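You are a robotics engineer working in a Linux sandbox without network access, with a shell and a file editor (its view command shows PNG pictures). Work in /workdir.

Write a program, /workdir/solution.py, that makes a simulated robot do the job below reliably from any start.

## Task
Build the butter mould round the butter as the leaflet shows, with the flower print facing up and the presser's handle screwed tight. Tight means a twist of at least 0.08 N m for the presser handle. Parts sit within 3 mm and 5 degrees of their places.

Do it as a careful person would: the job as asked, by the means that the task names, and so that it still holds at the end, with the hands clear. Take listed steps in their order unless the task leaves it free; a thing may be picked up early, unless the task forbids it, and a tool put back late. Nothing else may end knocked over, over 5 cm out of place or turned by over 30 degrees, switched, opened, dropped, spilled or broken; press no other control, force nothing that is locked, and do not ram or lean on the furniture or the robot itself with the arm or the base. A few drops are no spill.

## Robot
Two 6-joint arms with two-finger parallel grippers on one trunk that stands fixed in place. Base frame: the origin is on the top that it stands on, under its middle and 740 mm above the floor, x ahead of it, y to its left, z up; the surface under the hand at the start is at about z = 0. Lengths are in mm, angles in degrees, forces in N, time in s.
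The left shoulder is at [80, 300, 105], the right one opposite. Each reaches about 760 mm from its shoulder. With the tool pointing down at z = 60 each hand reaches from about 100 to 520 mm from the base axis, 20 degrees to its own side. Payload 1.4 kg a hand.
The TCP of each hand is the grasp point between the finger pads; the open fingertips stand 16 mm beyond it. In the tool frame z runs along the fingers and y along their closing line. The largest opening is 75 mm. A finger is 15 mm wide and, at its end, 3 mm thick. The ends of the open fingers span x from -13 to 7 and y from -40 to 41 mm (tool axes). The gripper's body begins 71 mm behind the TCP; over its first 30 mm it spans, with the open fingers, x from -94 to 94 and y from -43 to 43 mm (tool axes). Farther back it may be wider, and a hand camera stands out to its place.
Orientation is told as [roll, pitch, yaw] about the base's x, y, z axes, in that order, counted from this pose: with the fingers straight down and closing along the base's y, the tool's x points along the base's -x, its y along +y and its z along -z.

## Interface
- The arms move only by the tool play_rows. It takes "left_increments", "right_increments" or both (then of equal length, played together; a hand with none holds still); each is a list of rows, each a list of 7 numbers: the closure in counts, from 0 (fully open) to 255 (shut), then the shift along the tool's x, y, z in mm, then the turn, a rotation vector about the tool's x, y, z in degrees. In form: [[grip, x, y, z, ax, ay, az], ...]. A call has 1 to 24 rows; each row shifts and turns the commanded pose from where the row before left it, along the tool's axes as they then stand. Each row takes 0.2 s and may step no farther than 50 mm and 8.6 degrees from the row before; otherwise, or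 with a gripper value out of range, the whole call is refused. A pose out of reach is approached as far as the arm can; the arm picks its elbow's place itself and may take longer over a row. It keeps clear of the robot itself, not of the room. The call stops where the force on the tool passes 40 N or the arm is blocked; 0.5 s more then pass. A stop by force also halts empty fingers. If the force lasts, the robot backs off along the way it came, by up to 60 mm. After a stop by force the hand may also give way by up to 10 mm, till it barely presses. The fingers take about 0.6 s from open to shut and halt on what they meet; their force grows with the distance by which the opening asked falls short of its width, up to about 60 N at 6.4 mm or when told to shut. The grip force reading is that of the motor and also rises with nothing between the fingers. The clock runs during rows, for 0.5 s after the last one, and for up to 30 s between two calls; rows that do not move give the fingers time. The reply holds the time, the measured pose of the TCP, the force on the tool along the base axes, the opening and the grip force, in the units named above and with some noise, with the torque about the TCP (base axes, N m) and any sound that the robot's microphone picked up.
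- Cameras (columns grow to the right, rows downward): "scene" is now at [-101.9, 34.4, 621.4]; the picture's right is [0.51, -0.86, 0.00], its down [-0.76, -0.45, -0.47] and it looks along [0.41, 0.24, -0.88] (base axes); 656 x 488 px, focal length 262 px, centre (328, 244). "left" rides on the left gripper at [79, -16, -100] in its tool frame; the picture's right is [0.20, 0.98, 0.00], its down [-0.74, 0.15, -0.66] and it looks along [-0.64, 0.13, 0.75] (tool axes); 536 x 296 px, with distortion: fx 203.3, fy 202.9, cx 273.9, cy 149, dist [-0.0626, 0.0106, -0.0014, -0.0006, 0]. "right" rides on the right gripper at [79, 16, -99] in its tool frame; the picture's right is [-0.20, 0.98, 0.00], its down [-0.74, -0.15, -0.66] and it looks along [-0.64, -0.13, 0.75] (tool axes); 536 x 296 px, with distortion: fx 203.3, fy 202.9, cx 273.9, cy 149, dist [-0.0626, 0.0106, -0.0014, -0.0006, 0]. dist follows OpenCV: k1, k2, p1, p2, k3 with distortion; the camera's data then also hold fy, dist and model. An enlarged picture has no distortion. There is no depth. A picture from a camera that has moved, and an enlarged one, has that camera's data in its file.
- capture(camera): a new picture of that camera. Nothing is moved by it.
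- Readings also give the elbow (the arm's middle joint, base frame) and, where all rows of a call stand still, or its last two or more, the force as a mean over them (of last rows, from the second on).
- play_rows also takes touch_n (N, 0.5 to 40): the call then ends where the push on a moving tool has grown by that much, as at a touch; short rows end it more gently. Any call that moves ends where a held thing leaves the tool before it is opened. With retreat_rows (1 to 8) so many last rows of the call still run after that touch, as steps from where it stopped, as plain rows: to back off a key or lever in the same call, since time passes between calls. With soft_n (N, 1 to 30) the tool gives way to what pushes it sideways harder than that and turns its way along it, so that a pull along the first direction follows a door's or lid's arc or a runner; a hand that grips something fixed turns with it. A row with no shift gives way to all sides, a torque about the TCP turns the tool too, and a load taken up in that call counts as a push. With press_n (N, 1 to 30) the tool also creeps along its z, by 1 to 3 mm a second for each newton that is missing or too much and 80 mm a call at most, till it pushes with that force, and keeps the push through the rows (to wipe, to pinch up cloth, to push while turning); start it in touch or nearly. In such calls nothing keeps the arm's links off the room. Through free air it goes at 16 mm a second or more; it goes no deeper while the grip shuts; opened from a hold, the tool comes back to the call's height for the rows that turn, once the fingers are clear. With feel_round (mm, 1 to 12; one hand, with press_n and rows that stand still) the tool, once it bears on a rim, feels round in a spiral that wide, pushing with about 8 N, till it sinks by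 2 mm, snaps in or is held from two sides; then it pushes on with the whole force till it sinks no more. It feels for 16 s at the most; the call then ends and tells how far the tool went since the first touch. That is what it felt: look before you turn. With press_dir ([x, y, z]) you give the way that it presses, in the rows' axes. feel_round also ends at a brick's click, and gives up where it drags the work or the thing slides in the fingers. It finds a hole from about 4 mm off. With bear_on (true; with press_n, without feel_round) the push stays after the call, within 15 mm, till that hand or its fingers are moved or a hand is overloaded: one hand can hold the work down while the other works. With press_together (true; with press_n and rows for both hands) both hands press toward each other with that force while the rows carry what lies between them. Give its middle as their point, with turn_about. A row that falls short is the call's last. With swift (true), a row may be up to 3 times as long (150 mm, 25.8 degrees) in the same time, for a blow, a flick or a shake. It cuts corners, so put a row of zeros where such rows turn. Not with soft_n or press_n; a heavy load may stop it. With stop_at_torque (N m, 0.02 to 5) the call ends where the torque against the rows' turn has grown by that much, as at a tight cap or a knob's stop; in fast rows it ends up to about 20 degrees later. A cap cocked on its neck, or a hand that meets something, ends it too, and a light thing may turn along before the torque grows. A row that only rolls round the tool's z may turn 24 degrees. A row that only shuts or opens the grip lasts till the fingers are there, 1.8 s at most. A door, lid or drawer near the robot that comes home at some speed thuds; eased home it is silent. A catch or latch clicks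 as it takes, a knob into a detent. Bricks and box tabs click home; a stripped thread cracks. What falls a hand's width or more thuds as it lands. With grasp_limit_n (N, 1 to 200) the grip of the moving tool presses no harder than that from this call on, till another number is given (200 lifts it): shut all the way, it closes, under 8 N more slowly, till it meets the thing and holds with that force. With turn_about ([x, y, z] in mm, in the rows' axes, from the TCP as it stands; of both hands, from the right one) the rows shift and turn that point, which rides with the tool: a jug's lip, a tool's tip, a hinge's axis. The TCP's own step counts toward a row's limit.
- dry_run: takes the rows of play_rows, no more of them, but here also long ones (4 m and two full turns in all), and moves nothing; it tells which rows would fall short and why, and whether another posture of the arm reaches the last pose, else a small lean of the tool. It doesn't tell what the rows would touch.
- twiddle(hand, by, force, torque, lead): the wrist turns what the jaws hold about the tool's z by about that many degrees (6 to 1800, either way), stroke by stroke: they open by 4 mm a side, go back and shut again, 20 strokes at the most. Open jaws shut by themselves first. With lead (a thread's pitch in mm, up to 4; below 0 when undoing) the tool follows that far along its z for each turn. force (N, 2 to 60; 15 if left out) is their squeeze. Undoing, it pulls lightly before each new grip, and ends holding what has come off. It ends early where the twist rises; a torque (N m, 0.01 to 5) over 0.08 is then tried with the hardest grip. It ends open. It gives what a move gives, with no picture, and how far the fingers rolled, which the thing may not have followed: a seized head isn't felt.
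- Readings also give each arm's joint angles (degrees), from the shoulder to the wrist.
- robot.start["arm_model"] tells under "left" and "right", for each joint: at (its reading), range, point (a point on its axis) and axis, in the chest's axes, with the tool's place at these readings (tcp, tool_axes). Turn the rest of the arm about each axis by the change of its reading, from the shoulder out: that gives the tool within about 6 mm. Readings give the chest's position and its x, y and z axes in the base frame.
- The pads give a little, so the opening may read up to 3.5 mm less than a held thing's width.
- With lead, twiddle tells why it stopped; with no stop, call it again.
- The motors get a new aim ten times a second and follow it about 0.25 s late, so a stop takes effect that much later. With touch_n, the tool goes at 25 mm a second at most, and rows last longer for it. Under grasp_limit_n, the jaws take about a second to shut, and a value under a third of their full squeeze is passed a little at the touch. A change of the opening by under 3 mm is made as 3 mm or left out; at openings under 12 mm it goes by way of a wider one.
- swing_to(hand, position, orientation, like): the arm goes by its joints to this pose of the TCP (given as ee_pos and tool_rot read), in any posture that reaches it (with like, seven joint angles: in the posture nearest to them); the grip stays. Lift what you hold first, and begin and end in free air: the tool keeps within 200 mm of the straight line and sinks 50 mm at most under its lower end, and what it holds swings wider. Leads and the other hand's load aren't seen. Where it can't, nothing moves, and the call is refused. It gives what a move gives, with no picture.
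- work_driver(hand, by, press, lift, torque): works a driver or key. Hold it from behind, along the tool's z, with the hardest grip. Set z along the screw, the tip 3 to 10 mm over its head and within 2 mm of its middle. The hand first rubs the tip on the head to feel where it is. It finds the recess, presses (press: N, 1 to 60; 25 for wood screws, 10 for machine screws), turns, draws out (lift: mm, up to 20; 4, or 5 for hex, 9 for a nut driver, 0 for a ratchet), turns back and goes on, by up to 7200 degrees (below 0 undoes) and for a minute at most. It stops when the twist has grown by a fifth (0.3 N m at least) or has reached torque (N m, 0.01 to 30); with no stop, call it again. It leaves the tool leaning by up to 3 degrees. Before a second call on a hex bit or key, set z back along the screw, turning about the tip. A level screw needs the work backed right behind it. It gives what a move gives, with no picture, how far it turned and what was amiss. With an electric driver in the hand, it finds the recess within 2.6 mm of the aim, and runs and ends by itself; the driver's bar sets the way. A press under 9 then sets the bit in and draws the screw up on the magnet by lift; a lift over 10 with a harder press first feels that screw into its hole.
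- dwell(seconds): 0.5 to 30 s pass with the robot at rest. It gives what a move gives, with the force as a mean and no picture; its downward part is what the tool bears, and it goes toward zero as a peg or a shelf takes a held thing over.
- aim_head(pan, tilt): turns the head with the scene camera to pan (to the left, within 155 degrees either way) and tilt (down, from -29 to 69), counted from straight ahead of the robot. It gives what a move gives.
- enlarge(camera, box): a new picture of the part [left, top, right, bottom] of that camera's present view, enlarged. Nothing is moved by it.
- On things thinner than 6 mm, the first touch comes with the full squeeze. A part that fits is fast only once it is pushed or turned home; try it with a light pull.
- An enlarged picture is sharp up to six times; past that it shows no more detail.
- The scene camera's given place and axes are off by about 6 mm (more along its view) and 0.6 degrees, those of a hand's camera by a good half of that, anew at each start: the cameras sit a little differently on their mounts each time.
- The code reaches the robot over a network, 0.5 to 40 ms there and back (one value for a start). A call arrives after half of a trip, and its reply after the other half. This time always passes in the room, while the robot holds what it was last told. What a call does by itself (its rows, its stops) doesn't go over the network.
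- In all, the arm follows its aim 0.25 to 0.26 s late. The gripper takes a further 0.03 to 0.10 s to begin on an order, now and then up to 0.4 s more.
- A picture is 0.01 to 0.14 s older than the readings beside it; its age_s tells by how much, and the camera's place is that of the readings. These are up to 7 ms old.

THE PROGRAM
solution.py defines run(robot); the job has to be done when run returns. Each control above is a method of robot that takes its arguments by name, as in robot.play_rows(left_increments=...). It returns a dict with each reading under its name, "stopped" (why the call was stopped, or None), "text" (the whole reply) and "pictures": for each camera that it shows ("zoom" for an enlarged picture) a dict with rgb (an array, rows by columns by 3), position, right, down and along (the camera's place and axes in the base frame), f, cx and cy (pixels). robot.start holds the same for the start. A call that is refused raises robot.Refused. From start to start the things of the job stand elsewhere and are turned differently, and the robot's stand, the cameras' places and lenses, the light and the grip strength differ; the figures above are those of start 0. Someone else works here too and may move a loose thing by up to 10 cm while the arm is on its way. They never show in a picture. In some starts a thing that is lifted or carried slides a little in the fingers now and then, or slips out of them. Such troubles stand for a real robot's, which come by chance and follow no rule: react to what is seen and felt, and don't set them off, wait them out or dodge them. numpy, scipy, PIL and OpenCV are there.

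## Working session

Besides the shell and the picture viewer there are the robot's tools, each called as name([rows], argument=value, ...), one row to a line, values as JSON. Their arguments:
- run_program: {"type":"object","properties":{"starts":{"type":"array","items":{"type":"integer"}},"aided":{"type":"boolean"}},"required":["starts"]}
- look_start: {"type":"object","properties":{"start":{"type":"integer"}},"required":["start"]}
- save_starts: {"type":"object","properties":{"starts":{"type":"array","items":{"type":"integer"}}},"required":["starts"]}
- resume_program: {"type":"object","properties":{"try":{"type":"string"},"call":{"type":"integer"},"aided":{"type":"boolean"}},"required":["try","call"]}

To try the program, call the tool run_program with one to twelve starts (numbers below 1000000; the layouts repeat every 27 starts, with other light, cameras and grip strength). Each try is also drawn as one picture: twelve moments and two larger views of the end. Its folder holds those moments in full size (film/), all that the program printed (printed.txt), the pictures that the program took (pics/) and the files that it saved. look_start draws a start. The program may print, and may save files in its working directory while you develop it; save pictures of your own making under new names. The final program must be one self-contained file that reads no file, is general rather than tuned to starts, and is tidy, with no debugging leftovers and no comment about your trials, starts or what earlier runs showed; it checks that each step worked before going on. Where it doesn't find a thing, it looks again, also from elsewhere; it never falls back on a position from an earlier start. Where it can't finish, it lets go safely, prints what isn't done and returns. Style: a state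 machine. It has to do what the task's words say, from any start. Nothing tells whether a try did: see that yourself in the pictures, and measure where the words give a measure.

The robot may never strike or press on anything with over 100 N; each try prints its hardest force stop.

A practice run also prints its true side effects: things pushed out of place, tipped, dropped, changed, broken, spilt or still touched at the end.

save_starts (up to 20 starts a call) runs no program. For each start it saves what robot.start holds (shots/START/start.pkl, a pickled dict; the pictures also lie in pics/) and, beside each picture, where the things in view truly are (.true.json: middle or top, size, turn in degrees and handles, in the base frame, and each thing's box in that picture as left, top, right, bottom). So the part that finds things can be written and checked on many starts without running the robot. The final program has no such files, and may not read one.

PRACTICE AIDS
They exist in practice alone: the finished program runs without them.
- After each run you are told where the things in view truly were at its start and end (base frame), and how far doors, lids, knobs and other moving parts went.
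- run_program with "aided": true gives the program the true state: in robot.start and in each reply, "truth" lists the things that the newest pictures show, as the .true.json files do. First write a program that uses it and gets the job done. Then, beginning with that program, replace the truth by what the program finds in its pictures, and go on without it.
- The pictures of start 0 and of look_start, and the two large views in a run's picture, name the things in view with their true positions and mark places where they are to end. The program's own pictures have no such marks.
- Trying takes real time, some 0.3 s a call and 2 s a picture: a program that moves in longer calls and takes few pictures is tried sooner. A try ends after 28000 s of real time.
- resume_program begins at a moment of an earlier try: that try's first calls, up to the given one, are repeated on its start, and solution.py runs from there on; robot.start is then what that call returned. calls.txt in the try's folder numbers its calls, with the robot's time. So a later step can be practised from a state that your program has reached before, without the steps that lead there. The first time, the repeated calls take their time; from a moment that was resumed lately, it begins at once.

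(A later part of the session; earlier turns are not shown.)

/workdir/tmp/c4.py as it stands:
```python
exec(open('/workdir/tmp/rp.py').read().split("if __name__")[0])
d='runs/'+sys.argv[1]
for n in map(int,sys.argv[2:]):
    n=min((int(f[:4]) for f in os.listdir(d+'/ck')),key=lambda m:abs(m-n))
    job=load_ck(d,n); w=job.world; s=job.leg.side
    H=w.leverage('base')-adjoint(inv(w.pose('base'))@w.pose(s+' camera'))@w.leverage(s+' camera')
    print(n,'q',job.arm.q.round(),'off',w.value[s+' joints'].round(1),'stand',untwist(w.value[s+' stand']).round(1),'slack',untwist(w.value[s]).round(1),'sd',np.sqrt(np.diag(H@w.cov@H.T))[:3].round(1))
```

```bash
cd /workdir; grep -v "fk \|TRUTH\|no mishap" runs/042_start173/log.txt | awk '$1<=140' | grep -v "note s" | cut -c1-190; python3 tmp/c4.py 042_start173 60 80 100 120 135 156
```

```text
   0     0 == wake 
   3     4  note l left 0.90 0.83 62 2.44 [ 1.9   0.49  2.53 -0.09  0.11  0.03] True
   5     5  note l left 0.87 0.83 55 0.37 [ 0.1   0.08  0.16 -0.03  0.01  0.01] True
   5     5 lens left [-0.79  2.89 -0.84 -0.1  -0.07 -0.12]
  10    18  note r right 0.86 0.73 62 1.73 [ 0.78 -1.55  1.97  0.15  0.06  0.  ] True
  12    20  note r right 0.87 0.80 55 0.18 [ 0.05  0.    0.08  0.07 -0.01  0.03] True
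  12    20 lens right [ 1.28  1.67 -1.23 -0.02  0.17  0.11]
  14    28 == survey 
  16    28 identify base [ 310. -204.] 0.95 0.91 1.19 1.99 True
  17    28 identify rack [358.  72.] 0.79 0.74 2.18 0.70 True
  18    28 identify butter [ 373. -641.] 0.98 0.98 0.43 1.98 True
  19    28 identify plate [ 247. -739.] 0.53 0.39 0.89 2.35 False
  20    28 identify plate [ 240. -711.] 0.58 0.48 0.87 4.59 False
  21    28 identify plate [ 254. -767.] 0.42 0.30 0.90 11.08 False
  22    28 identify presser [ 240. -725.] 0.87 0.86 0.89 1.68 True
  23    28 identify yoke 1 [425. 265.] 0.79 0.78 0.66 2.04 True
  24    28 identify yoke 2 [155. 115.] 0.81 0.80 0.55 0.11 True
  25    28 identify handle [ 455. -440.] 0.83 0.80 0.36 0.28 True
  25    28 == choose 
  25    28 == scout 
  25    28 travel left [110. -15. 105.  80.   0.  75.] 1
  29    38 identify plate [ 135. -424.] 0.72 0.69 0.23 3.78 False
  29    38 travel left [ 60. -15. 105.  80.   0.  75.] 1
  32    41  note l rack 0.69 0.66 118 1.62 [-23.29  19.23   3.78   0.01  -1.34   4.29] True
  32    41  note l yoke 1 0.67 0.67 20 0.05 [ 0.3   0.08 -0.12  0.03  0.    0.07] True
  33    41 identify plate [ 135. -424.] 0.72 0.69 0.23 3.79 False
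  33    41 travel left [ 10. -15. 105.  80.   0.  75.] 1
  36    44  note l rack 0.69 0.65 40 3.30 [ 5.32 -4.34  0.97  0.27 -0.5  -0.27] True
  36    44  note l yoke 1 0.72 0.74 16 0.66 [ 0.55 -1.06 -0.95  0.07 -0.17  0.28] True
  36    44  note l yoke 2 0.77 0.73 35 0.72 [ 0.24  0.63  1.4   0.11 -0.15  0.13] True
  37    44 identify plate [ 135. -424.] 0.72 0.69 0.23 3.72 False
  37    44 identify plate [ 121. -466.] 0.27 0.33 0.91 0.07 False
  37    44 identify plate [ 100. -452.] 0.31 0.26 1.17 0.16 False
  37    44 travel left [-40. -15. 105.  80.   0.  75.] 1
  40    47  note l rack 0.79 0.75 218 1.39 [ 2.81 -0.37 -1.04 -0.04 -0.51 -0.15] True
  40    47  note l yoke 2 0.79 0.71 40 0.51 [ 0.06  0.33  0.6   0.07 -0.06  0.04] True
  40    47 travel left [135.  55.  35.  28.   0.   0.] 1
  42    57 travel right [-110.  -15.  105.   80.    0.   75.] 1
  45    60 identify plate [  58. -424.] 0.75 0.70 0.50 6.09 True
  45    60 == survey 
  45    60 travel right [-135.   55.   35.   28.    0.    0.] 1
  55    64  MISHAP plate [0.38] [-2.67  2.31  0.    0.    0.    0.25]
  59    64 == choose 
  59    64 LEG plate right plate lean -5.00 [42.87  0.   18.96] 3.21 [ 304.15 -203.63   27.97] 50
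  59    64 == true_up plate
  59    64 travel right [ 21.54 -15.   105.    80.     0.     0.  ] 1
  62    76 true_up ['base', 'rack', 'yoke 1', 'handle'] 0.73 361 8.57 [ 2.33  4.15  1.66 -1.   -1.04 -0.82]
  62    76  note r base 0.89 0.77 120 0.22 [ 0.19  0.09  0.19 -0.01 -0.1  -0.08] True
  62    76  note r rack 0.67 0.59 209 0.43 [ 0.36 -0.38 -0.47  0.07 -0.04  0.07] True
  62    76  note r yoke 1 0.65 0.66 10 0.02 [-0.    0.1   0.05  0.01  0.01 -0.02] True
  62    76  note r handle 0.62 0.63 14 0.07 [-0.31 -0.02  0.03  0.    0.03 -0.04] True
  62    76 == choose plate
  62    76 LEG plate right plate lean -10.00 [43.74  0.   19.3 ] 4.44 [ 304.02 -201.58   28.  ] 50
  62    76 == approach plate
  63    77 travel right [-47.39 -14.33 125.8   77.26  -5.39 -40.09] 1
  65    80  note r base 0.49 0.25 101 3.22 [ 0.1   1.64 -3.32 -0.24  0.51 -0.15] True
  65    80  note r butter 0.00 0.00 0 0.00 [0. 0. 0. 0. 0. 0.] False
  65    80  note r presser 0.32 0.22 26 0.08 [-0.01  0.13  0.71 -0.02  0.09 -0.02] False
  65    80  note r plate 0.19 0.18 40 0.06 [ 0.05 -0.19 -0.21 -0.01  0.01  0.08] False
  65    80  note r plate 0.92 0.92 53 2.72 [-16.2    5.34   1.79   0.2   -0.21   0.94] True
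  65    80 SETBACK the plate has been moved
  65    80 == recover plate
  66    83 == survey plate
  66    83 travel right [-135.   55.   35.   28.    0.    0.] 1
  76    88  MISHAP plate [0.64] [ 1.07 -3.93 -0.07 -0.01 -0.01  0.06]
  80    88 == choose plate
  80    88 LEG plate right plate lean 0.00 [42.   0.  18.5] 4.30 [ 303.89 -201.26   28.02] 50
  80    88 == approach plate
  81    92 travel right [-49.75 -19.12 126.88  73.86   0.96 -44.44] 1
  83    97  note r base 0.45 0.09 115 3.39 [-0.49  1.75 -3.89 -0.4   0.39  0.11] False
  83    97  note r butter 0.00 0.00 0 0.00 [0. 0. 0. 0. 0. 0.] False
  83    97  note r presser 0.18 0.11 38 0.29 [-0.27 -1.08  1.16 -0.05  0.15  0.12] False
  83    97  note r handle 0.00 0.00 0 0.00 [0. 0. 0. 0. 0. 0.] False
  83    97  note r plate 0.96 0.95 39 4.78 [-1.59  3.1   1.93  0.27  0.08  0.1 ] True
  83    97 == grasp plate
  83    97 travel right [-49.94 -15.78 137.6   59.58   0.91 -44.73] 2
  86    99  note r plate 0.95 0.92 51 3.39 [ 1.32  0.73 -0.7  -0.06  0.18 -0.13] True
  86    99  note r plate 0.95 0.94 83 1.76 [ 0.31  0.16 -0.33  0.03  0.1  -0.08] True
  86    99   ERR grasp plate [-17.26   4.78  -0.24] tilt 0.01 0
  89   103 grasp [-0.09 -0.79 -0.19  0.05 -0.21 -0.09] 48.90 53.20
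  90   104 == carry plate
  90   104 travel right [20.26 18.08 91.81 71.97  1.09  4.66] 3
  92   108  note r rack 0.56 0.51 145 5.93 [ 3.11 -2.05 -4.64  0.2  -0.5   0.08] True
  92   108  note r handle 0.37 0.38 24 1.89 [ 2.63  0.62 -0.23  0.08 -0.29  0.  ] False
  92   108  note r base 0.83 0.72 70 2.96 [ 0.09 -0.09 -1.53  0.35 -0.19  0.01] True
  93   109 == line_up plate
  96   109   whole [0.87 0.87 0.89 0.87 0.89 0.88]
  96   109  note r base 0.87 0.87 73 4.51 [-0.47 -0.75 -1.24  0.11 -0.09 -0.04] True
  96   109  note r base 0.88 0.87 120 1.19 [ 0.11 -0.03 -0.43  0.02 -0.09 -0.04] True
  96   109  note r plate 0.59 0.43 51 0.95 [-0.47  0.24 -1.59 -0.04  1.06  0.2 ] True
  96   109  note r plate 0.58 0.35 85 0.44 [-0.06  0.12 -0.39 -0.03  0.26  0.16] True
  96   109  note r plate 0.85 0.74 50 7.04 [-3.24 -0.19 -9.94 -0.05  9.9  -0.22] True
  96   109  note r plate 0.92 0.87 85 1.65 [ 0.25  0.07 -0.7   0.02  2.11 -0.02] True
  96   109  MISHAP plate [0.41 0.74] [ -3.4   -0.07 -11.02   0.2   12.72  -0.23]
  96   109   ERR watch plate [-0.07 -0.55  0.56] tilt 14.53 15
  96   109 watch [-14.38  -0.65  14.76   0.67  14.56  -0.23] in hand [  1.61  -0.01   2.05   0.2  -12.93   0.23]
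 102   119   whole [0.86 0.5  0.87 0.82 0.89 0.88]
 102   119  note r base 0.86 0.50 94 4.08 [ 0.15  0.06 -1.82  0.13 -0.16 -0.19] True
 102   119  note r base 0.88 0.85 163 0.82 [ 0.03 -0.07 -0.28  0.07 -0.03 -0.03] True
 102   119  note r plate 0.93 0.88 51 0.10 [ 0.07  0.02  0.16  0.01 -0.05  0.  ] True
 102   119  note r plate 0.97 0.97 81 0.05 [-0.01  0.03 -0.06  0.01  0.09  0.01] True
 102   119   ERR watch plate [-0.25 -0.19  0.28] tilt 1.87 2
 102   119 watch [ 6.46 -0.55 13.29  0.52 -1.77  0.12] in hand [  1.77   0.05   1.66   0.29 -13.32   0.19]
 108   123   whole [0.89 0.78 0.91 0.91 0.91 0.9 ]
 108   123  note r base 0.89 0.78 93 0.59 [ 0.02  0.34 -0.14  0.08 -0.06 -0.09] True
 108   123  note r base 0.92 0.91 163 0.24 [ 0.02  0.03 -0.11  0.05 -0.02 -0.02] True
 108   123  note r plate 0.93 0.88 51 0.15 [ 0.11  0.02  0.15  0.   -0.07 -0.  ] True
 108   123  note r plate 0.98 0.97 81 0.04 [-0.    0.03 -0.01  0.    0.02  0.  ] True
 108   123   ERR watch plate [-0.22 -0.9   0.64] tilt 1.26 1
 108   123 watch [ 4.46  0.69 11.65  0.08 -1.22 -0.08] in hand [  1.81   0.06   1.62   0.34 -13.43   0.18]
 114   128   whole [0.9  0.89 0.92 0.91 0.89 0.88]
 114   128  note r base 0.90 0.89 102 0.74 [ 0.42  0.08 -0.24  0.03 -0.15  0.01] True
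 114   128  note r base 0.92 0.91 161 0.28 [ 0.05 -0.04 -0.16  0.02 -0.03  0.03] True
 114   128  note r plate 0.94 0.89 51 0.15 [ 0.11  0.01  0.15  0.   -0.08 -0.  ] True
 114   128  note r plate 0.98 0.98 81 0.03 [-0.    0.02 -0.    0.    0.01  0.  ] True
 114   128   ERR watch plate [-0.26 -0.36  0.91] tilt 0.12 0
 114   128 watch [-1.01 -0.31 10.91 -0.01  0.14  0.06] in hand [  1.81   0.06   1.59   0.36 -13.51   0.18]
 120   132   whole [0.91 0.82 0.91 0.9  0.89 0.88]
 120   132  note r base 0.91 0.82 93 0.76 [ 0.   -0.3  -0.28 -0.   -0.03 -0.06] True
 120   132  note r base 0.91 0.90 164 0.32 [ 0.02 -0.04 -0.16  0.   -0.01 -0.01] True
 120   132  note r plate 0.94 0.91 51 0.14 [ 0.1   0.01  0.15  0.   -0.08  0.  ] True
 120   132  note r plate 0.98 0.97 81 0.02 [-0.    0.02 -0.    0.    0.01  0.  ] True
 120   132   ERR watch plate [0.01 0.01 0.94] tilt 0.13 0
 120   132 watch [-0.01 -0.02  9.94 -0.1   0.03  0.05] in hand [  1.84   0.06   1.54   0.38 -13.51   0.18]
 120   132 == push plate
 121   135 pushed 0 [ 0.64  0.28  0.6   0.13 -0.03 -0.16] [0.0, 0.7, 0.3]
 124   135   whole [0.91 0.89 0.88 0.83 0.87 0.86]
 124   135  note r base 0.91 0.89 96 1.19 [-0.01 -0.46 -0.16 -0.01 -0.01 -0.02] True
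 124   135  note r base 0.88 0.84 154 0.29 [ 0.01 -0.07 -0.13 -0.   -0.    0.01] True
 124   135  note r plate 0.95 0.92 51 0.06 [ 0.05  0.    0.11 -0.   -0.04 -0.  ] True
 124   135  note r plate 0.97 0.97 80 0.01 [-0.01  0.01 -0.02 -0.    0.01  0.  ] True
 124   135   ERR watch plate [-0.41 -0.1   0.96] tilt 0.09 0
 124   135 watch [ 0.41  0.11  0.96  0.11 -0.01 -0.08] in hand [  1.86   0.07   1.5    0.39 -13.54   0.18]
 124   135 == release plate
 125   137   relaxed [ 0.23 -0.75  0.05]
 127   139   opened [ 0.29 -0.46 -0.15] 53.60
 129   141 == check plate
 132   141   whole [0.89 0.89 0.88 0.86 0.87 0.85]
 132   141  note r base 0.90 0.86 113 0.51 [-0.34  0.34 -0.05  0.01  0.03  0.02] True
 132   141  note r base 0.93 0.92 159 0.05 [ 0.01  0.02 -0.05  0.   -0.02 -0.01] True
 132   141  note r plate 0.91 0.90 53 0.43 [0.39 0.27 0.08 0.01 0.01 0.05] True
 132   141  note r plate 0.91 0.91 99 0.29 [0.15 0.08 0.09 0.03 0.   0.03] True
 132   141   ERR check plate [-0.22 -0.35  0.1 ] tilt 0.06 0
 136   145   whole [0.92 0.92 0.93 0.93 0.91 0.89]
 136   145  note r base 0.91 0.91 101 3.49 [ 0.62 -1.17  0.46 -0.13 -0.11 -0.06] True
 136   145  note r base 0.93 0.93 176 1.12 [ 0.34 -0.06 -0.07 -0.02 -0.11 -0.1 ] True
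 136   145  note r plate 0.92 0.92 40 0.04 [ 0.03  0.01  0.06  0.02 -0.    0.01] True
 136   145  note r plate 0.92 0.89 71 0.09 [ 0.    0.    0.1   0.01 -0.01 -0.01] True
 136   145   ERR check plate [-0.23 -0.36  0.14] tilt 0.10 0
 136   145 CHECK plate True [0.23 0.37 0.14 0.14 0.04 0.08]
 136   145   off plate [-0.23 -0.36  0.14 -0.14 -0.04  0.08]
 136   145 == choose plate
 136   145 LEG butter right butter lean 15.00 [-2.59  0.   33.14] 0.33 [ 302.93 -201.88   39.99] 47
 136   145 == approach butter
 137   146 travel right [-46.13  44.91  38.63  83.96   7.92 -19.9 ] 1
 139   150  note r butter 0.02 0.04 32 0.00 [ 0.01 -0.06 -0.04 -0.   -0.01 -0.  ] False
 139   150  note r butter 0.96 0.96 32 3.88 [16.94 20.34 -1.88  0.1  -0.05 -0.72] True
 139   150 SETBACK the butter has been moved
 139   150 == recover butter
 140   152 == survey butter
 140   152 travel right [-135.   55.   35.   28.    0.    0.] 1Traceback (most recent call last):
  File "/workdir/tmp/c4.py", line 5, in <module>
    job=load_ck(d,n); w=job.world; s=job.leg.side
                                     ^^^^^^^^^^^^
AttributeError: 'NoneType' object has no attribute 'side'
```

```bash
cd /workdir; cat src/eyes.py
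```

```text
# ---------------------------------------------------------------- looking

LOOSE = ["leaflet", "crock", "bowl", "base", "rack", "butter", "saucer", "plate", "presser", "yoke 1", "yoke 2", "handle"]
SCENERY = {"leaflet": 0.3, "crock": 0.3, "bowl": 0.25, "saucer": 0.6}


def seated(kind):
    """The play that a part has in its place."""
    return spread([0.8, 0.6, 0.2, 1.2 if BULK[kind][1] < 10 else 0.2, 0.2, 0.7])


def askew(kind, T):
    """The guess that a part has not quite found its way into its place."""
    return T, spread([3, 1, 3, 6, 1.5, 0.5] if kind == "side" else [4, 3, 4, 3, 3, 3]), 0.15


def shut_in(world, name):
    """Whether other parts hold this one in its place."""
    kinds = [kind_of(n) for n in world.things() if world.parent[n] in ("base", "presser")]
    later, count = {"plate": ("butter", 1), "butter": ("side", 2), "side": ("yoke", 2), "end": ("side", 2),
                    "yoke": ("presser", 1)}.get(kind_of(name), ("handle", 1))
    return kinds.count(later) >= count


def credible(sighting, least):
    return sighting.support > least and sighting.amount > 8 and sighting.surprise < 30


class Eyes:
    """Takes pictures and brings the world up to date with them."""

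    def __init__(self, robot, world):
        self.robot, self.world = robot, world
        self.lens = {camera: View(picture) for camera, picture in robot.start["pictures"].items()}
        self.mount = {side: world.value[side + " camera"] for side in world.arms}
        self.table, self.lost, self.fallen = None, {}, set()

    def snap(self, camera, at=None, span=None):
        """A picture; given a place, one enlarged to show about that many mm round it."""
        if at is None:
            reply = self.robot.capture(camera=camera)
        else:
            lens = self.lens[camera]
            lens.T = self.world.pose(camera + " camera")
            depth = max((at - lens.T[:3, 3]) @ lens.T[:3, 2], 50.0)
            half = lens.size / 2 * np.clip(span * lens.f / depth / lens.size[1], 1 / 6, 0.9)
            middle = np.clip(lens.project(at), half, lens.size - half)
            reply = self.robot.enlarge(camera=camera, box=np.r_[middle - half, middle + half].round().tolist())
        view = View(reply["pictures"][camera if at is None else "zoom"])
        if camera == "scene":
            self.world.value["head"] = view.T
        else:
            self.world.arms[camera].q = inverse(camera, view.T @ inv(self.mount[camera]))
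        view.camera = camera + " camera"
        view.T = self.world.pose(view.camera)
        return view

    def middle(self, name):
        return apply(self.world.pose(name), [0, 0, BULK[kind_of(name)][2] / 2])

    def close_up(self, name):
        return self.snap("scene", self.middle(name), 2.2 * BULK[kind_of(name)][0] + 90)

    def note(self, view, name, tries=0, whole=False, least=0.45):
        """Believe a thing's fit if it is good and about where it was expected."""
        s = self.world.sight(view, name, tries, self.world.children(name) if whole else ())
        trace(" note", view.camera[0], name, s.support, s.weakest, int(s.amount), s.surprise, s.move, credible(s, least))
        if credible(s, least):
            self.world.believe(s)
        return credible(s, least)

    def agreement(self, views, name, tries=0, whole=False):
        """How well a thing fits these pictures about where it is thought to be, from 0 to 1."""
        sightings = [self.world.sight(view, name, tries, self.world.children(name) if whole else ()) for view in views]
        weights = np.array([min(s.amount, 40) for s in sightings])
        trace("  whole", np.array([(s.support, s.weakest) for s in sightings]).ravel()) if whole else 0
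        return (weights @ [(s.support + s.weakest) / 2 for s in sightings] + 0.38 * 10) / (weights.sum() + 10)

    def weigh(self, views, name, tries, whole=False):
        """Fit a thing to these pictures in turn, and tell how well the outcome agrees with all of them."""
        for view in views:
            self.note(view, name, tries, whole, 0.35)
        return self.agreement(views, name, 0, whole)

    def recheck(self, views, name, guesses, tries=0):
        """Fit a part where it is thought to be, unless another guess (pose, covariance, handicap) fits clearly better."""
        world = self.world
        before = world.saved()
        outcomes = [(self.weigh(views, name, tries), world.saved())]
        for (T, cov, handicap), order in itertools.product(guesses, (views, views[::-1])):
            if max(outcome[0] for outcome in outcomes) + handicap < 0.7:
                world.restore(before)
                world.put(name, T, cov, world.parent[name])
                outcomes.append((self.weigh(order, name, 4) - handicap, world.saved()))
        best = max(outcomes, key=lambda outcome: outcome[0])
        world.restore((best if best[0] > 0.35 else outcomes[0])[1])
        trace(" MISHAP" if np.abs(untwist(inv(before[0][name]) @ world.value[name])).max() > 2.5 else " no mishap", name, np.array([o[0] for o in outcomes]), untwist(inv(before[0][name]) @ world.value[name]))
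        return best[0] > 0.35

    def note_held(self, views, name):
        world, T = self.world, self.world.value[name]
        world.loosen(name, spread([0.3, 0, 0.3, 0, 0.3, 0], inv(T)))
        return self.recheck(views, name, [(T, spread([3, 0.3, 3, 0.5, 4, 0.5], inv(T)), 0.12)])

    def regain_mould(self, views):
        """Find the mould anew, with the head first, if it has been pushed or the arm is farther off than usual."""
        world, before = self.world, self.world.saved()
        usual = self.agreement(views, "base", 1, True)
        if usual < 0.6:
            world.loosen("base", spread([7, 7, 0, 0, 0, 2]))
            world.loosen(kind_of(views[0].camera), spread(4 * SLACK))
            anew = self.weigh([views[-1], *views[:-1]], "base", 4, True)
            trace("REGAIN" if anew > usual + 0.08 else " no regain", usual, anew)
            if anew < usual + 0.08:
                world.restore(before)
            if max(usual, anew) < 0.3:
                raise Setback("the base has been moved")

    def note_mould(self, views, latest=None):
        """Fit the base and the parts on it, of which the latest and the side boards may be askew; returns those still there."""
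        world = self.world
        world.loosen("base", spread([0.2, 0.2, 0, 0, 0, 0.1]))
        self.regain_mould(views)
        for view in views:
            self.note(view, "base", 1, least=0.4)
        seen = set()
        for name in world.children("base"):
            kind, T = kind_of(name), world.value[name]
            guesses = [(nearest_place(kind, T), seated(kind), 0.06)]
            if name == latest or kind == "side" and not shut_in(world, name):
                guesses.append(askew(kind, T))
            elif kind in ("plate", "butter"):
                self.note(views[0], name)
                seen.add(name)
                continue
            world.loosen(name, spread([0.1, 0.1, 0, 0.3, 0, 0]))
            if self.recheck(views, name, guesses):
                seen.add(name)
        return seen

    def views(self, side, name, span=75):
        """Pictures of a part from a hand, as a whole and close up, and from the head."""
        return [self.snap(side), self.snap(side, self.middle(name), span), self.snap("scene", self.middle(name), 210)]

    def landmarks(self):
        """The things on the table whose shapes are known well, the largest first."""
        names = [n for n in self.world.things() if self.world.parent[n] is None and n not in SCENERY]
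        return sorted(names, key=lambda n: -sum(BULK[kind_of(n)]))

    def in_view(self, view):
        return [n for n in self.landmarks() if self.faces(view, n)]

    def true_up(self, view):
        """Learn how far an arm's readings are off from all things in view together, so that no moved one misleads."""
        world, names = self.world, self.in_view(view)
        if names:
            s = world.sight(view, names[0], 4, names[1:] + [child for n in names for child in world.children(n)])
            trace("true_up", names, s.support, int(s.amount), s.surprise, s.move)
            if s.support > 0.3 and s.amount > 40:
                world.believe(s._replace(after=s.after + 0.02 * s.before))
                return sum(self.note(view, n, 1, True) for n in names) > 0
        return False

    def anchor(self, view, leaving=None):
        """Learn where a hand's camera is from the known things that it shows."""
        for name in self.in_view(view):
            if name != leaving:
                self.note(view, name, 3, True)
        view.T = self.world.pose(view.camera)
        return view

    def take_in(self, view, wanted):
        """Fit what stands in a view; look round for the wanted thing if it is not where it was."""
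        world = self.world
        wanted = world.parent[wanted] or wanted
        self.anchor(view, wanted)
        if self.note(view, wanted, 3, True) or world.children(wanted) and self.note(view, wanted, 3):
            return True
        if world.parent[wanted] or world.sight(view, wanted, 0).amount < 12:
            return False
        before, T = world.saved(), world.pose(wanted)
        self.stand(wanted, T, (14, 14, 8))
        if self.note(view, wanted, 4, True, 0.55) or self.search(view, wanted, [levelled(kind_of(wanted), T)], T[:3, 3], 150):
            return True
        world.restore(before)
        return False

    def faces(self, view, name):
        offset = apply(inv(view.T), self.middle(name))
        return 50 < offset[2] < 500 and view.covers(view.project(self.middle(name)), 15)

    def bare(self, points):
        """Whether the head saw nothing but table at these points."""
        return lookup(self.table.maps["table"], self.table.project(points)[None]).mean() > 0.93

    def on_table(self, points):
        columns, rows = np.clip(self.table.project(points * [1, 1, 0]), 0, self.table.size - 1).astype(int).T
        return self.table.maps["top"][rows, columns] > 0.5

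    def stand(self, name, T, doubt=(8, 8, 7)):
        """Suppose a thing at rest on the table."""
        kind, (x, y, yaw) = kind_of(name), doubt
        height, lean = {"handle": (0.7, 2.0), "butter": (2.0, 0.3)}.get(kind, (0.2, 0.1))
        middle = apply(T, [0, 0, BULK[kind][2] / 2])
        self.world.put(name, T, spread([x, y, height, lean, lean, yaw], inv(T) @ shift(*middle)))

    def holed(self, view, name):
        """Whether a plate shows the dark pin holes of the print plate."""
        world, eye, ratios = self.world, view.T[:3, 3], [1.0]
        for x in (-42, 42):
            points = apply(world.pose(name), np.c_[np.r_[circle(x, 0, 2, 8), circle(x, 0, 9, 8)], np.full(16, BULK[name][2])])
            if np.median(world.surroundings(view, [name]).cast(eye, points - eye)[0]) > 0.99:
                hole, rim = np.median(lookup(view.colour, view.project(points).reshape(2, 8, 2))[..., 0], 1)
                ratios.append(hole / max(rim, 1))
        return min(ratios) < 0.68

    def identify(self, view, name, T, rest):
        """Put a thing at a place that its colour suggests, and tell how well its edges bear that out."""
        kind, world = kind_of(name), self.world
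        stubby = np.ptp(apply(rest, corners(kind))[:, :2], axis=0).max() < 80
        trials, doubt = [], (5, 5, 15) if stubby else (8, 8, 7)
        for yaw in range(0, 360, 45 if stubby else 180 if kind in ("rack", "side", "yoke") else 360):
            self.stand(name, T @ turn("z", yaw) @ rest, doubt)
            trials.append((world.sight(view, name, 1 if stubby else 3, world.children(name)), yaw))
        s, yaw = max(trials, key=lambda trial: trial[0].support * np.sqrt(trial[0].amount))
        self.stand(name, T @ turn("z", yaw) @ rest, doubt)
        size = np.sum(BULK[kind]) * view.f / np.linalg.norm(self.middle(name) - view.T[:3, 3])
        world.believe(s)
        view.T = world.pose(view.camera)
        good = s.amount > 0.15 * size and s.surprise < 40
        if kind in ("plate", "presser"):
            good &= self.holed(view, name) == (kind == "plate")
        trace("identify", name, T[:2, 3], s.support, s.weakest, s.amount / size, s.surprise, good)
        return s.support * good

    def search(self, view, name, rests, around=np.zeros(3), reach=np.inf):
        """Find a thing that rests on the table in one of these ways, in this view and within reach of a place."""
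        kind, world = kind_of(name), self.world
        leaving = [name, *world.children(name)]
        hidden = cover(view, [apply(world.pose(n), corners(kind_of(n))) for n in world.things()
                              if n not in leaving and (kind_of(n), kind) != ("saucer", "butter")] + world.limb_corners())

        def possible(places):
            return (np.linalg.norm((places - around)[:, :2], axis=1) < reach) & (self.on_table(places) | (kind in SCENERY))

        if not hasattr(view, "maps"):
            view.maps = colour_maps(view)
        spots = [(*found, rest) for rest in rests for found in spot(kind, outline(kind, rest), view, hidden, 6, possible)]
        before = world.saved()
        outcomes = [(0.45, before)]
        for score, T, rest in sorted(spots, key=lambda found: -found[0]):
            if score < SCENERY.get(kind, 0.25) or outcomes[-1][0] > 0.7:
                break
            if kind in SCENERY:
                self.stand(name, T)
                return True
            world.restore(before)
            close = self.snap("scene", T[:3, 3] + 20 * UP, 2.2 * BULK[kind][0] + 90) if view.camera == "scene camera" else view
            outcomes.append((self.identify(close, name, T, rest), world.saved()))
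        best = max(outcomes, key=lambda outcome: outcome[0])
        world.restore(best[1])
        return best is not outcomes[0]

    def lose(self, name, fallen=True):
        """Forget a thing's pose; a part is then looked for round where it was, lying any way if it may have fallen."""
        if kind_of(name) in GATES:
            self.lost[name] = self.middle(name) * [1, 1, 0] + 20 * UP, 150
            (self.fallen.add if fallen else self.fallen.discard)(name)
        self.world.forget(name)

    def missing(self):
        return [name for name in self.lost if name not in self.world.value]

    def widen(self, name):
        """Look farther afield next time, and in the end all over the table."""
        place, reach = self.lost.pop(name)
        if reach < 400:
            self.lost[name] = place, 2 * reach
        else:
            self.fallen.discard(name)

    def refit(self, view, name):
        """Whether a thing is still where it was; a board may have been jolted, so that it leans."""
        world, kind, T = self.world, kind_of(name), self.world.value[name]
        guesses = [(T, spread([3, 0.7, 0.3, 6, 0.3, 0.5]), 0.04)] if kind in ("side", "end") else []
        if world.parent[name] is None:
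            world.loosen(name, spread([1, 1, 0, 0, 0, 0], inv(T)))
        elif world.parent[name] == "base":
            guesses.append(askew(kind, T))
        return self.recheck([view], name, guesses, 2)

    def unfastened(self):
        """The things that may have moved, each before those that it holds."""
        world = self.world
        for name in sorted(world.things(), key=lambda n: (world.parent[n] is not None, kind_of(n) != "side")):
            if name not in SCENERY and not (world.parent[name] in ("base", "presser") and shut_in(world, name)):
                yield name

    def review(self, wide):
        """Lose what the head no longer sees where it was; base and rack are looked for with all that they hold."""
        world = self.world
        for name in self.unfastened():
            if self.refit(self.close_up(name), name):
                continue
            trace("review: gone", name)
            if world.children(name):
                self.search(wide, name, [USUAL_REST.get(name, np.eye(4))])
            else:
                self.lose(name, world.parent[name] is not None)

    def clues(self, view, name):
        """What a view tells of a lost part, once the boards that it may have jolted are fitted anew."""
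        self.anchor(view)
        for other in self.unfastened():
            if kind_of(other) in ("side", "end") and view.covers(view.project(self.middle(other))):
                self.refit(view, other)
        return Clues(self.world, view, kind_of(name))

    def lay(self, name, T):
        """Suppose a part at this pose; it belongs to the mould if it is in, or on the way into, one of its places there."""
        world, kind = self.world, kind_of(name)
        parent = "presser" if kind == "handle" else "base"
        if parent in world.value:
            own = inv(world.pose("base")) @ T
            x, y, z, *turns = untwist(inv(nearest_place(kind, own)) @ own)
            if np.hypot(x, y) < 8 and -5 < z < max(GATES[kind][0], 5) and np.linalg.norm(turns) < 20:
                return world.put(name, inv(world.pose(parent)) @ T, spread([2] * 6, centre(kind)), parent)
        world.put(name, T, spread([2.5] * 6, centre(kind)))

    def adopt(self, views, name, poses):
        """Believe the one of these poses, either way round, that close views bear out best; tells whether it is good enough."""
        world, kind, outcomes, tried = self.world, kind_of(name), [], []
        before, middle = world.saved(), centre(kind_of(name))
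        for T in poses:
            if len(tried) > 2 or any(np.linalg.norm((T @ middle - U @ middle)[:3, 3]) < 4 for U in tried):
                continue
            tried.append(T)
            for flipped in T @ middle @ FLIPS @ inv(middle):
                world.restore(before)
                self.lay(name, flipped)
                agreement = self.weigh(views, name, 1)
                sightings = [world.sight(view, name, 0) for view in views]
                outcomes.append((sum((s.support - 0.4) * s.amount for s in sightings), agreement, world.saved()))
        _, agreement, best = max(outcomes, key=lambda outcome: outcome[0])
        world.restore(best if agreement > 0.42 else before)
        trace("adopt", name, agreement, np.array([o[0] for o in outcomes]).round())
        if agreement > 0.42:
            self.lay(name, self.right_way_up(views[-1], name))
            self.weigh(views, name, 0)
        return agreement > 0.42

    def right_way_up(self, view, name):
        """Among the poses in which a part has the same outline, the most upright; the print plate's flower tells its top."""
        kind, middle = kind_of(name), centre(kind_of(name))
        alike = turn("x", np.arange(0, 360, 90)) if kind == "butter" else FLIPS[:2 if kind in ("end", "plate") else 1]
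        T = max(self.world.pose(name) @ middle @ alike @ inv(middle), key=lambda U: U[2, 2])
        if kind == "plate":
            facing = T if apply(inv(T), view.T[:3, 3])[2] > 6 else T @ middle @ FLIPS[1] @ inv(middle)
            light = lookup(view.colour, view.project(apply(facing, grid(range(-30, 31), range(-12, 13), [12])))[None])[..., 0]
            trace("flower", np.percentile(light, 10) / np.percentile(light, 75))
            return facing if np.percentile(light, 10) < 0.8 * np.percentile(light, 75) else facing @ middle @ FLIPS[1] @ inv(middle)
        return T

    def discover(self, view, any_way=False):
        """Search a view for all that is not known yet."""
        world = self.world
        for name in LOOSE + list(IN_RACK) * any_way:
            kind = kind_of(name)
            if name in world.value or name in self.fallen or kind in SCENERY and view is not self.table:
                continue
            if name == "rack":
                for board in sorted(IN_RACK.keys() - world.value.keys()):
                    world.put(board, IN_RACK[board], spread([2, 0.6, 0.2, 1, 0.1, 0.3]), "rack")
            if not self.search(view, name, [USUAL_REST.get(kind, np.eye(4))] + (toppled(kind) if any_way and kind in GATES else [])):
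                world.forget(name)

    def survey(self):
        """Look over the table with the head: is all still where it was, and where is what is not known yet?"""
        view = self.snap("scene")
        view.maps = colour_maps(view)
        if self.table is None:
            view.maps["top"] = table_top(view, cover(view, self.world.limb_corners()))
            self.table = view
        self.review(view)
        self.discover(view)
```

```bash
cd /workdir; cat src/world.py
```

```text
# ---------------------------------------------------------------- what is known of arms, cameras and things

Sighting = namedtuple("Sighting", "support weakest amount move surprise H before after")
UNSHARP = spread([0.12, 0.12, 0.12, 0.08, 0.08, 0.08])
SLACK = np.array([1.2, 1.2, 1.2, 0.3, 0.3, 0.3])


def kind_of(name):
    return name.split()[0]


class World:
    """A tree of poses, each in its parent's axes, that one Kalman filter estimates together."""

    def __init__(self, arms, start):
        self.arms, self.value, self.parent, self.slot = arms, {}, {}, {}
        self.cov = np.zeros((0, 0))
        self.seen_at = {side: arm.q for side, arm in arms.items()}
        self.put("head", np.eye(4), spread(np.zeros(6)))
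        self.put("scene camera", np.eye(4), spread([4, 4, 8, 0.45, 0.45, 0.45]), "head")
        for side in arms:
            self.add_arm(side, inv(tool_pose(start, side)) @ camera_pose(start["pictures"][side]))

    def add_arm(self, side, lens):
        """Joints read off by some degrees, in such a way that the tool's position reads about true where it starts."""
        self.put(side + " stand", np.eye(4), spread([4, 4, 4, 0.2, 0.2, 0.1], pose(None, MOUNT[side])))
        self.put(side + " joints", np.zeros(6), spread([1, 1, 1, 4, 2, 3.5]), side + " stand")
        self.put(side, np.eye(4), spread(SLACK), side + " joints")
        self.put(side + " camera", lens, spread([2, 2, 2, 0.3, 0.3, 0.3]), side)
        q, mix = self.arms[side].q, np.eye(len(self.cov))
        mix[self.slot[side + " stand"], self.slot[side + " joints"]][:3] = (forward(side, q) - forward(side, q + np.eye(6)))[:, :3, 3].T
        self.cov = mix @ self.cov @ mix.T

    def put(self, name, value, cov, parent=None):
        if name not in self.slot:
            self.slot[name] = slice(len(self.cov), len(self.cov) + 6)
            self.cov = np.pad(self.cov, (0, 6))
        at = self.slot[name]
        self.cov[at], self.cov[:, at] = 0, 0
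        self.cov[at, at], self.value[name], self.parent[name] = cov, value, parent

    def loosen(self, name, cov):
        self.cov[self.slot[name], self.slot[name]] += cov

    def saved(self):
        return self.value.copy(), self.parent.copy(), self.cov.copy(), self.seen_at.copy()

    def restore(self, saved):
        self.value, self.parent, cov, self.seen_at = (part.copy() for part in saved)
        self.cov = np.pad(cov, (0, len(self.cov) - len(cov)))

    def forget(self, name):
        for child in self.children(name):
            self.forget(child)
        self.value.pop(name, None)

    def children(self, name):
        return [n for n in self.value if self.parent[n] == name]

    def things(self):
        return [n for n in self.value if kind_of(n) in BULK]

    def drift(self, side):
        """The part of an arm's error that its joint offsets miss changes as the arm moves."""
        travel = np.linalg.norm(self.arms[side].q - self.seen_at[side])
        if travel > 0.15:
            kept, at = np.exp(-travel / 90 - 0.02), self.slot[side]
            self.value[side] = twist(untwist(self.value[side]) * kept)
            self.cov[at] *= kept
            self.cov[:, at] *= kept
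            self.loosen(side, spread(SLACK) * (1 - kept ** 2))
            self.seen_at[side] = self.arms[side].q

    def local(self, name):
        if name.endswith("joints"):
            return forward(kind_of(name), self.arms[kind_of(name)].q + self.value[name])
        if name in self.arms:
            self.drift(name)
        return self.value[name]

    def pose(self, name):
        return np.eye(4) if name is None else self.pose(self.parent[name]) @ self.local(name)

    def leverage(self, name):
        """How a small change of each estimate moves this frame, in its own axes."""
        if name is None:
            return np.zeros((6, len(self.cov)))
        back, own = inv(self.local(name)), np.eye(6)
        if name.endswith("joints"):
            side = kind_of(name)
            own = np.array([untwist(back @ T) * 100 for T in forward(side, self.arms[side].q + self.value[name] + own / 100)]).T
        H = adjoint(back) @ self.leverage(self.parent[name])
        H[:, self.slot[name]] += own
        return H

    def joints_for(self, side, T):
        """The joint readings at which the tool truly has this pose, or these."""
        return inverse(side, inv(self.value[side + " stand"]) @ T @ inv(self.local(side))) - self.value[side + " joints"]

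    def tool_at(self, side, q):
        return self.value[side + " stand"] @ forward(side, q + self.value[side + " joints"]) @ self.local(side)

    def shape(self, name):
        return make_hand(self.arms[name].reading("opening")) if name in self.arms else SHAPES[kind_of(name)]

    def limbs(self):
        """Boxes round the mast and the arms, down to the hands' motors and cameras."""
        boxes = [(MAST, (-22, 22, -22, 22, 0, 550))]
        for side, arm in self.arms.items():
            upper, fore, link, tool = (self.value[side + " stand"] @ T for T in frames(side, arm.q + self.value[side + " joints"]))
            bracket = tool @ turn("z", -11.4 * np.sign(MOUNT[side][1]))
            boxes += [(shift(*MOUNT[side]) @ turn("z", arm.q[0]), (-42, 60, -42, 42, -105, 38)), (upper, (-34, 34, -34, 34, 0, UPPER)),
                      (upper, (-45, 50, -50, 50, UPPER - 70, UPPER + 45)), (fore, (-75, 40, -45, 45, 0, FORE + 35)),
                      (link, (-100, 45, -45, 45, -30, LINK + 35)), (tool, (-80, -8, -36, 36, -200, -85)),
                      (bracket, (-8, 80, -9, 9, -120, -98)), (bracket, (70, 104, -16, 16, -126, -90))]
        return boxes

    def limb_corners(self):
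        return [apply(T, grid(*np.reshape(box, (3, 2)))) for T, box in self.limbs()]

    def surroundings(self, view, leaving):
        """All that may hide a thing in this view or lie behind it."""
        names = [n for n in [*self.things(), *self.arms] if n not in leaving]
        shapes = [self.shape(n).moved(self.pose(n)) for n in names]
        if view.camera == "scene camera":
            shapes += [Shape().solid(box_planes(box), "hand").moved(T) for T, box in self.limbs()]
        return Shape.joined(shapes)

    def sight(self, view, name, tries=3, along=()):
        """Fit a thing, and others along with it as one piece, to a picture, without believing it yet."""
        view.T, T = self.pose(view.camera), self.pose(name)
        H = self.leverage(name) - adjoint(inv(T) @ view.T) @ self.leverage(view.camera)
        before = H @ self.cov @ H.T + UNSHARP
        shape = Shape.joined([self.shape(name), *(self.shape(n).moved(inv(T) @ self.pose(n)) for n in along)])
        found = fit(shape, T, before, view, self.surroundings(view, [name, *along]), tries)
        move = untwist(inv(T) @ found.T)
        return Sighting(found.support, found.weakest, found.amount, move, move @ np.linalg.solve(before, move), H, before, found.cov)

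    def believe(self, s):
        gain = np.linalg.solve(s.before, s.H @ self.cov).T
        self.cov -= gain @ (s.before - s.after) @ gain.T
        self.cov = (self.cov + self.cov.T) / 2
        change = gain @ s.move
        for name, value in self.value.items():
            step = change[self.slot[name]]
            self.value[name] = value + step if name.endswith("joints") else value @ twist(step)
```

```bash
cd /workdir; cat src/vision.py; python3 ov.py 042_start173 2 45 62 65 83
```

```text
# ---------------------------------------------------------------- fitting shapes to pictures

class View:
    """An undistorted picture and the pose of its camera."""

    def __init__(self, picture, T=None):
        rgb = np.ascontiguousarray(picture["rgb"])
        self.f, self.centre = picture["f"], np.array([picture["cx"], picture["cy"]]) - 0.5
        self.size = np.array(rgb.shape[1::-1])
        if picture.get("dist") is not None:
            lens = np.array([[self.f, 0, self.centre[0]], [0, picture["fy"], self.centre[1]], [0, 0, 1]])
            ideal = lens.copy()
            ideal[1, 1] = self.f
            rgb = cv2.undistort(rgb, lens, np.array(picture["dist"], float), None, ideal)
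        self.rgb = rgb
        self.T = camera_pose(picture) if T is None else T
        self.colour = tint_of(rgb)
        self.slopes = {}

    def project(self, points):
        p = apply(inv(self.T), points)
        return self.centre + self.f * p[..., :2] / np.maximum(p[..., 2:], 1.0)

    def rays(self, pixels):
        return np.c_[(pixels - self.centre) / self.f, np.ones(len(pixels))] @ self.T[:3, :3].T

    def covers(self, pixels, border=3):
        return ((pixels > border) & (pixels < self.size - 1 - border)).all(-1)

    def gradient(self, blur, pixels, normals):
        """The change of colour across the picture along the normals, scaled to a step's height."""
        if blur not in self.slopes:
            soft = cv2.GaussianBlur(self.colour, (0, 0), blur) * np.float32(2.5 * np.hypot(blur, 1.0) / 8)
            self.slopes[blur] = cv2.Sobel(soft, -1, 1, 0), cv2.Sobel(soft, -1, 0, 1)
        gx, gy = (lookup(g, pixels) for g in self.slopes[blur])
        return gx * normals[:, None, :1].astype(np.float32) + gy * normals[:, None, 1:].astype(np.float32)


def camera_pose(picture):
    axes = np.c_[picture["right"], picture["down"], picture["along"]]
    return pose(Rotation.from_matrix(axes).as_matrix(), picture["position"])


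def lookup(image, pixels):
    pixels = pixels.astype(np.float32)
    return cv2.remap(image, pixels[..., 0], pixels[..., 1], cv2.INTER_LINEAR, borderMode=cv2.BORDER_CONSTANT)


def adjoint(T):
    """Carries a small motion (mm, degrees) from the axes of T into the axes that T is given in."""
    R, p = T[:3, :3], T[:3, 3]
    return np.block([[R, np.radians(np.cross(p, R.T).T)], [np.zeros((3, 3)), R]])


def spread(sigmas, T=np.eye(4)):
    """The covariance of independent errors that act along and about the axes of T."""
    A = adjoint(T) * np.asarray(sigmas, float)
    return A @ A.T


class Samples:
    """Points on the edges of a shape that a view shows, with the step in colour to expect across each."""

    def __init__(self, shape, T, view, others, spacing):
        self.view = view
        placed = shape.moved(T)
        eye = view.T[:3, 3]
        a, b, n1, n2 = placed.edges.transpose(1, 0, 2)
        front1, front2 = ((eye - a) * n1).sum(1) > 0, ((eye - a) * n2).sum(1) > 0
        shown = (front1 != front2) | (placed.creased & front1)
        length = np.linalg.norm(b - a, axis=1)
        depth = np.maximum(np.linalg.norm((a + b) / 2 - eye, axis=1), 40.0)
        count = np.where(shown, np.ceil(length * view.f / depth / spacing), 0).astype(int)
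        edge = np.repeat(np.arange(len(a)), count)
        along = (np.arange(len(edge)) - np.repeat(np.cumsum(count) - count, count) + 0.5) / count[edge]
        way = (b - a)[edge] / length[edge, None]
        points = a[edge] + way * (along * length[edge])[:, None]
        pixels = view.project(points)
        tangent = (view.project(points + 0.1 * way) - pixels) * 10
        stretch = np.linalg.norm(tangent, axis=1) + 1e-9
        normals = np.c_[tangent[:, 1], -tangent[:, 0]] / stretch[:, None]
        weight = np.minimum(stretch * length[edge] / count[edge] / spacing, 1.5)
        keep = view.covers(pixels) & ((points - eye) @ view.T[:3, 2] > 20)
        edge, points, pixels, normals, weight = (v[keep] for v in (edge, points, pixels, normals, weight))
        keep = np.zeros(len(edge), bool)
        step = np.zeros((len(edge), 3))
        if len(edge):
            scene = Shape.joined([placed, others])
            distance = (points - eye) @ view.T[:3, 2]
            clear = (n1 + n2)[edge] * 0.35
            keep = scene.cast(eye, points + clear - eye)[0] > 0.995
            (reach1, tint1), (reach2, tint2) = (scene.cast(eye, view.rays(pixels + s * normals)) for s in (2.0, -2.0))
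            for s in (3.5, -3.5):
                keep &= others.cast(eye, view.rays(pixels + s * normals))[0] > distance - 3
            step = np.where(placed.contrast[edge].any(1)[:, None], placed.contrast[edge], tint1 - tint2)
            weight = weight * np.where(np.linalg.norm(step, axis=1) > 15, 1.0, 0.5)
        self.edge, self.pixels, self.normals, self.weight = (v[keep] for v in (edge, pixels, normals, weight))
        self.points = apply(inv(T), points[keep])
        height = np.linalg.norm(step[keep], axis=1)
        self.unsigned = np.interp(height, [15, 30, 60], [1, 0.7, 0]).astype(np.float32)
        self.scale = view.f / np.linalg.norm(points[keep] - eye, axis=1)
        self.step = (step[keep] / np.maximum(height, 1)[:, None]).astype(np.float32)

    def response(self, pixels, blur):
        """How much each place looks like the sample's edge, in steps of colour."""
        g = self.view.gradient(blur, pixels, self.normals)
        size = np.sqrt((g * g).sum(2))
        agree = (g * self.step[:, None]).sum(2)
        return np.clip(1.5 * agree, self.unsigned[:, None] * size, size)

    def motion(self, T):
        """Pixels per mm and per degree that the samples move with the shape."""
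        here = self.view.project(apply(T, self.points))
        return np.stack([(self.view.project(apply(T @ twist(d), self.points)) - here) * 100 for d in np.eye(6) / 100], -1)

    def offsets(self, T, reach):
        """The distance along each normal to the edge in the picture, and how far to trust it."""
        way = np.arange(-reach - 1, reach + 1.01, 0.5)
        here = self.view.project(apply(T, self.points))
        line = here[:, None] + self.normals[:, None] * way[None, :, None]
        side = (self.normals[:, ::-1] * [1.3, -1.3])[:, None]
        profile = sum(self.response(line + k * side, 0.8) for k in (-1, 0, 1)) / 3
        mid, before, after = profile[:, 1:-1], profile[:, :-2], profile[:, 2:]
        merit = (mid >= before) * (mid > after) * mid / (mid + 25) * np.exp(-0.5 * (way[1:-1] / (0.7 * reach)) ** 2)
        rows, best = np.arange(len(here)), merit.argmax(1)
        m, b, a = mid[rows, best], before[rows, best], after[rows, best]
        offset = way[best + 1] + 0.25 * (a - b) / np.maximum(2 * m - a - b, 1e-6)
        trust = np.where(merit[rows, best] > 0, m * m / (m * m + 15.0 ** 2), 0)
        return np.where(trust > 0, offset, 0), trust


Fit = namedtuple("Fit", "T cov support amount weakest")


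def refine(shape, T, prior, cov, view, others, reaches):
    """Draw the shape's edges onto those in the picture, held by what was known before; a whole edge may be a little off."""
    known = np.linalg.inv(cov + 1e-8 * np.eye(6))
    for reach in reaches:
        s = Samples(shape, T, view, others, 7.0)
        if not len(s.edge):
            return Fit(T, cov, 0.0, 0.0, 0.0)
        J = (s.motion(T) * s.normals[:, :, None]).sum(1)
        noise = (0.7 + 0.2 * reach) ** 2 + np.bincount(s.edge, s.weight)[s.edge] * (0.15 * s.scale) ** 2
        reach = np.hypot(reach, 0.6 * s.scale.mean())
        for _ in range(2):
            offset, trust = s.offsets(T, reach)
            away, move = untwist(inv(prior) @ T), np.zeros(6)
            for scale in np.array([0.6, 0.4, 0.3, 0.25]) * reach:
                w = s.weight * trust / (1 + ((offset - J @ move) / scale) ** 2) ** 2 / noise
                info = known + J.T @ (w[:, None] * J)
                move = np.linalg.solve(info, J.T @ (w * offset) - known @ away)
            T = T @ twist(move)
    met = s.weight * trust * np.exp(-0.5 * ((offset - J @ move) / np.hypot(1.2, 0.3 * s.scale)) ** 2)
    borne, due = (J[:, :3].T @ (w[:, None] * J[:, :3]) + 3 * np.mean(J[:, :3] ** 2) * np.eye(3) for w in (met, s.weight))
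    weakest = np.linalg.eigvals(np.linalg.solve(due, borne)).real.min()
    return Fit(T, np.linalg.inv(info), met.sum() / s.weight.sum(), s.weight.sum(), weakest)


def guesses(shape, T, cov, view, others, most):
    """The likeliest poses on a grid along the three ways in which the picture is least sure."""
    s = Samples(shape, T, view, others, 7.0)
    if len(s.edge) > 160:
        s = Samples(shape, T, view, others, 7.0 * len(s.edge) / 160)
    if len(s.edge) < 8:
        return [T]
    root = np.linalg.cholesky(cov + 1e-8 * np.eye(6))
    motion = s.motion(T) @ root
    _, size, ways = np.linalg.svd(motion.reshape(-1, 6) / np.sqrt(len(s.edge)), full_matrices=False)
    blur = float(np.clip(np.round((125 * size[:3].prod() / 6000) ** (1 / 3) / 1.5), 1.5, 6))
    axes = [np.linspace(-2.8, 2.8, 2 * min(int(2.8 * v / (1.5 * blur)) + 1, 20) + 1) for v in size[:3]]
    grid = np.stack(np.meshgrid(*axes, indexing="ij"), -1).reshape(-1, 3)
    grid = grid[np.linalg.norm(grid, axis=1) < 3.2]
    moves = grid @ ways[:3]
    r = s.response(s.pixels[:, None] + (motion @ moves.T).transpose(0, 2, 1), blur)
    score = s.weight @ (r / (r + 30)) / s.weight.sum() - 0.004 * (grid ** 2).sum(1)
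    found, top = [], score.max()
    while len(found) < most and score.max() > 0.8 * top - 0.01:
        best = score.argmax()
        found.append(T @ twist(root @ moves[best]))
        score[np.linalg.norm((grid - grid[best]) * size[:3], axis=1) < 4 * blur] = -1
    return found


def fit(shape, T, cov, view, others, tries):
    """The pose of a shape that is near T, with covariance cov in its own axes."""
    doubt = np.sqrt(np.trace(cov[:3, :3]) + np.trace(cov[3:, 3:]) / 3) * view.f / max(np.linalg.norm((T - view.T)[:3, 3]), 80)
    if tries and doubt > 3:
        rough = [refine(shape, start, T, cov, view, others, (9, 5, 3)) for start in guesses(shape, T, cov, view, others, tries)]
        start = max(rough, key=lambda f: f.support * np.sqrt(f.amount)).T
    else:
        start = refine(shape, T, T, cov, view, others, (np.clip(2.5 * doubt, 4, 10),)).T
    return refine(shape, start, T, cov, view, others, (4, 2.5))Traceback (most recent call last):
  File "/workdir/ov.py", line 5, in <module>
    ims=[Image.open(f) for f in fs]; w=min(804,1500//cols); h=w*444//804
         ~~~~~~~~~~^^^
    fp = builtins.open(filename, "rb")
FileNotFoundError: [Errno 2] No such file or directory: 'runs/042_start173/ov/0045.jpg'
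```

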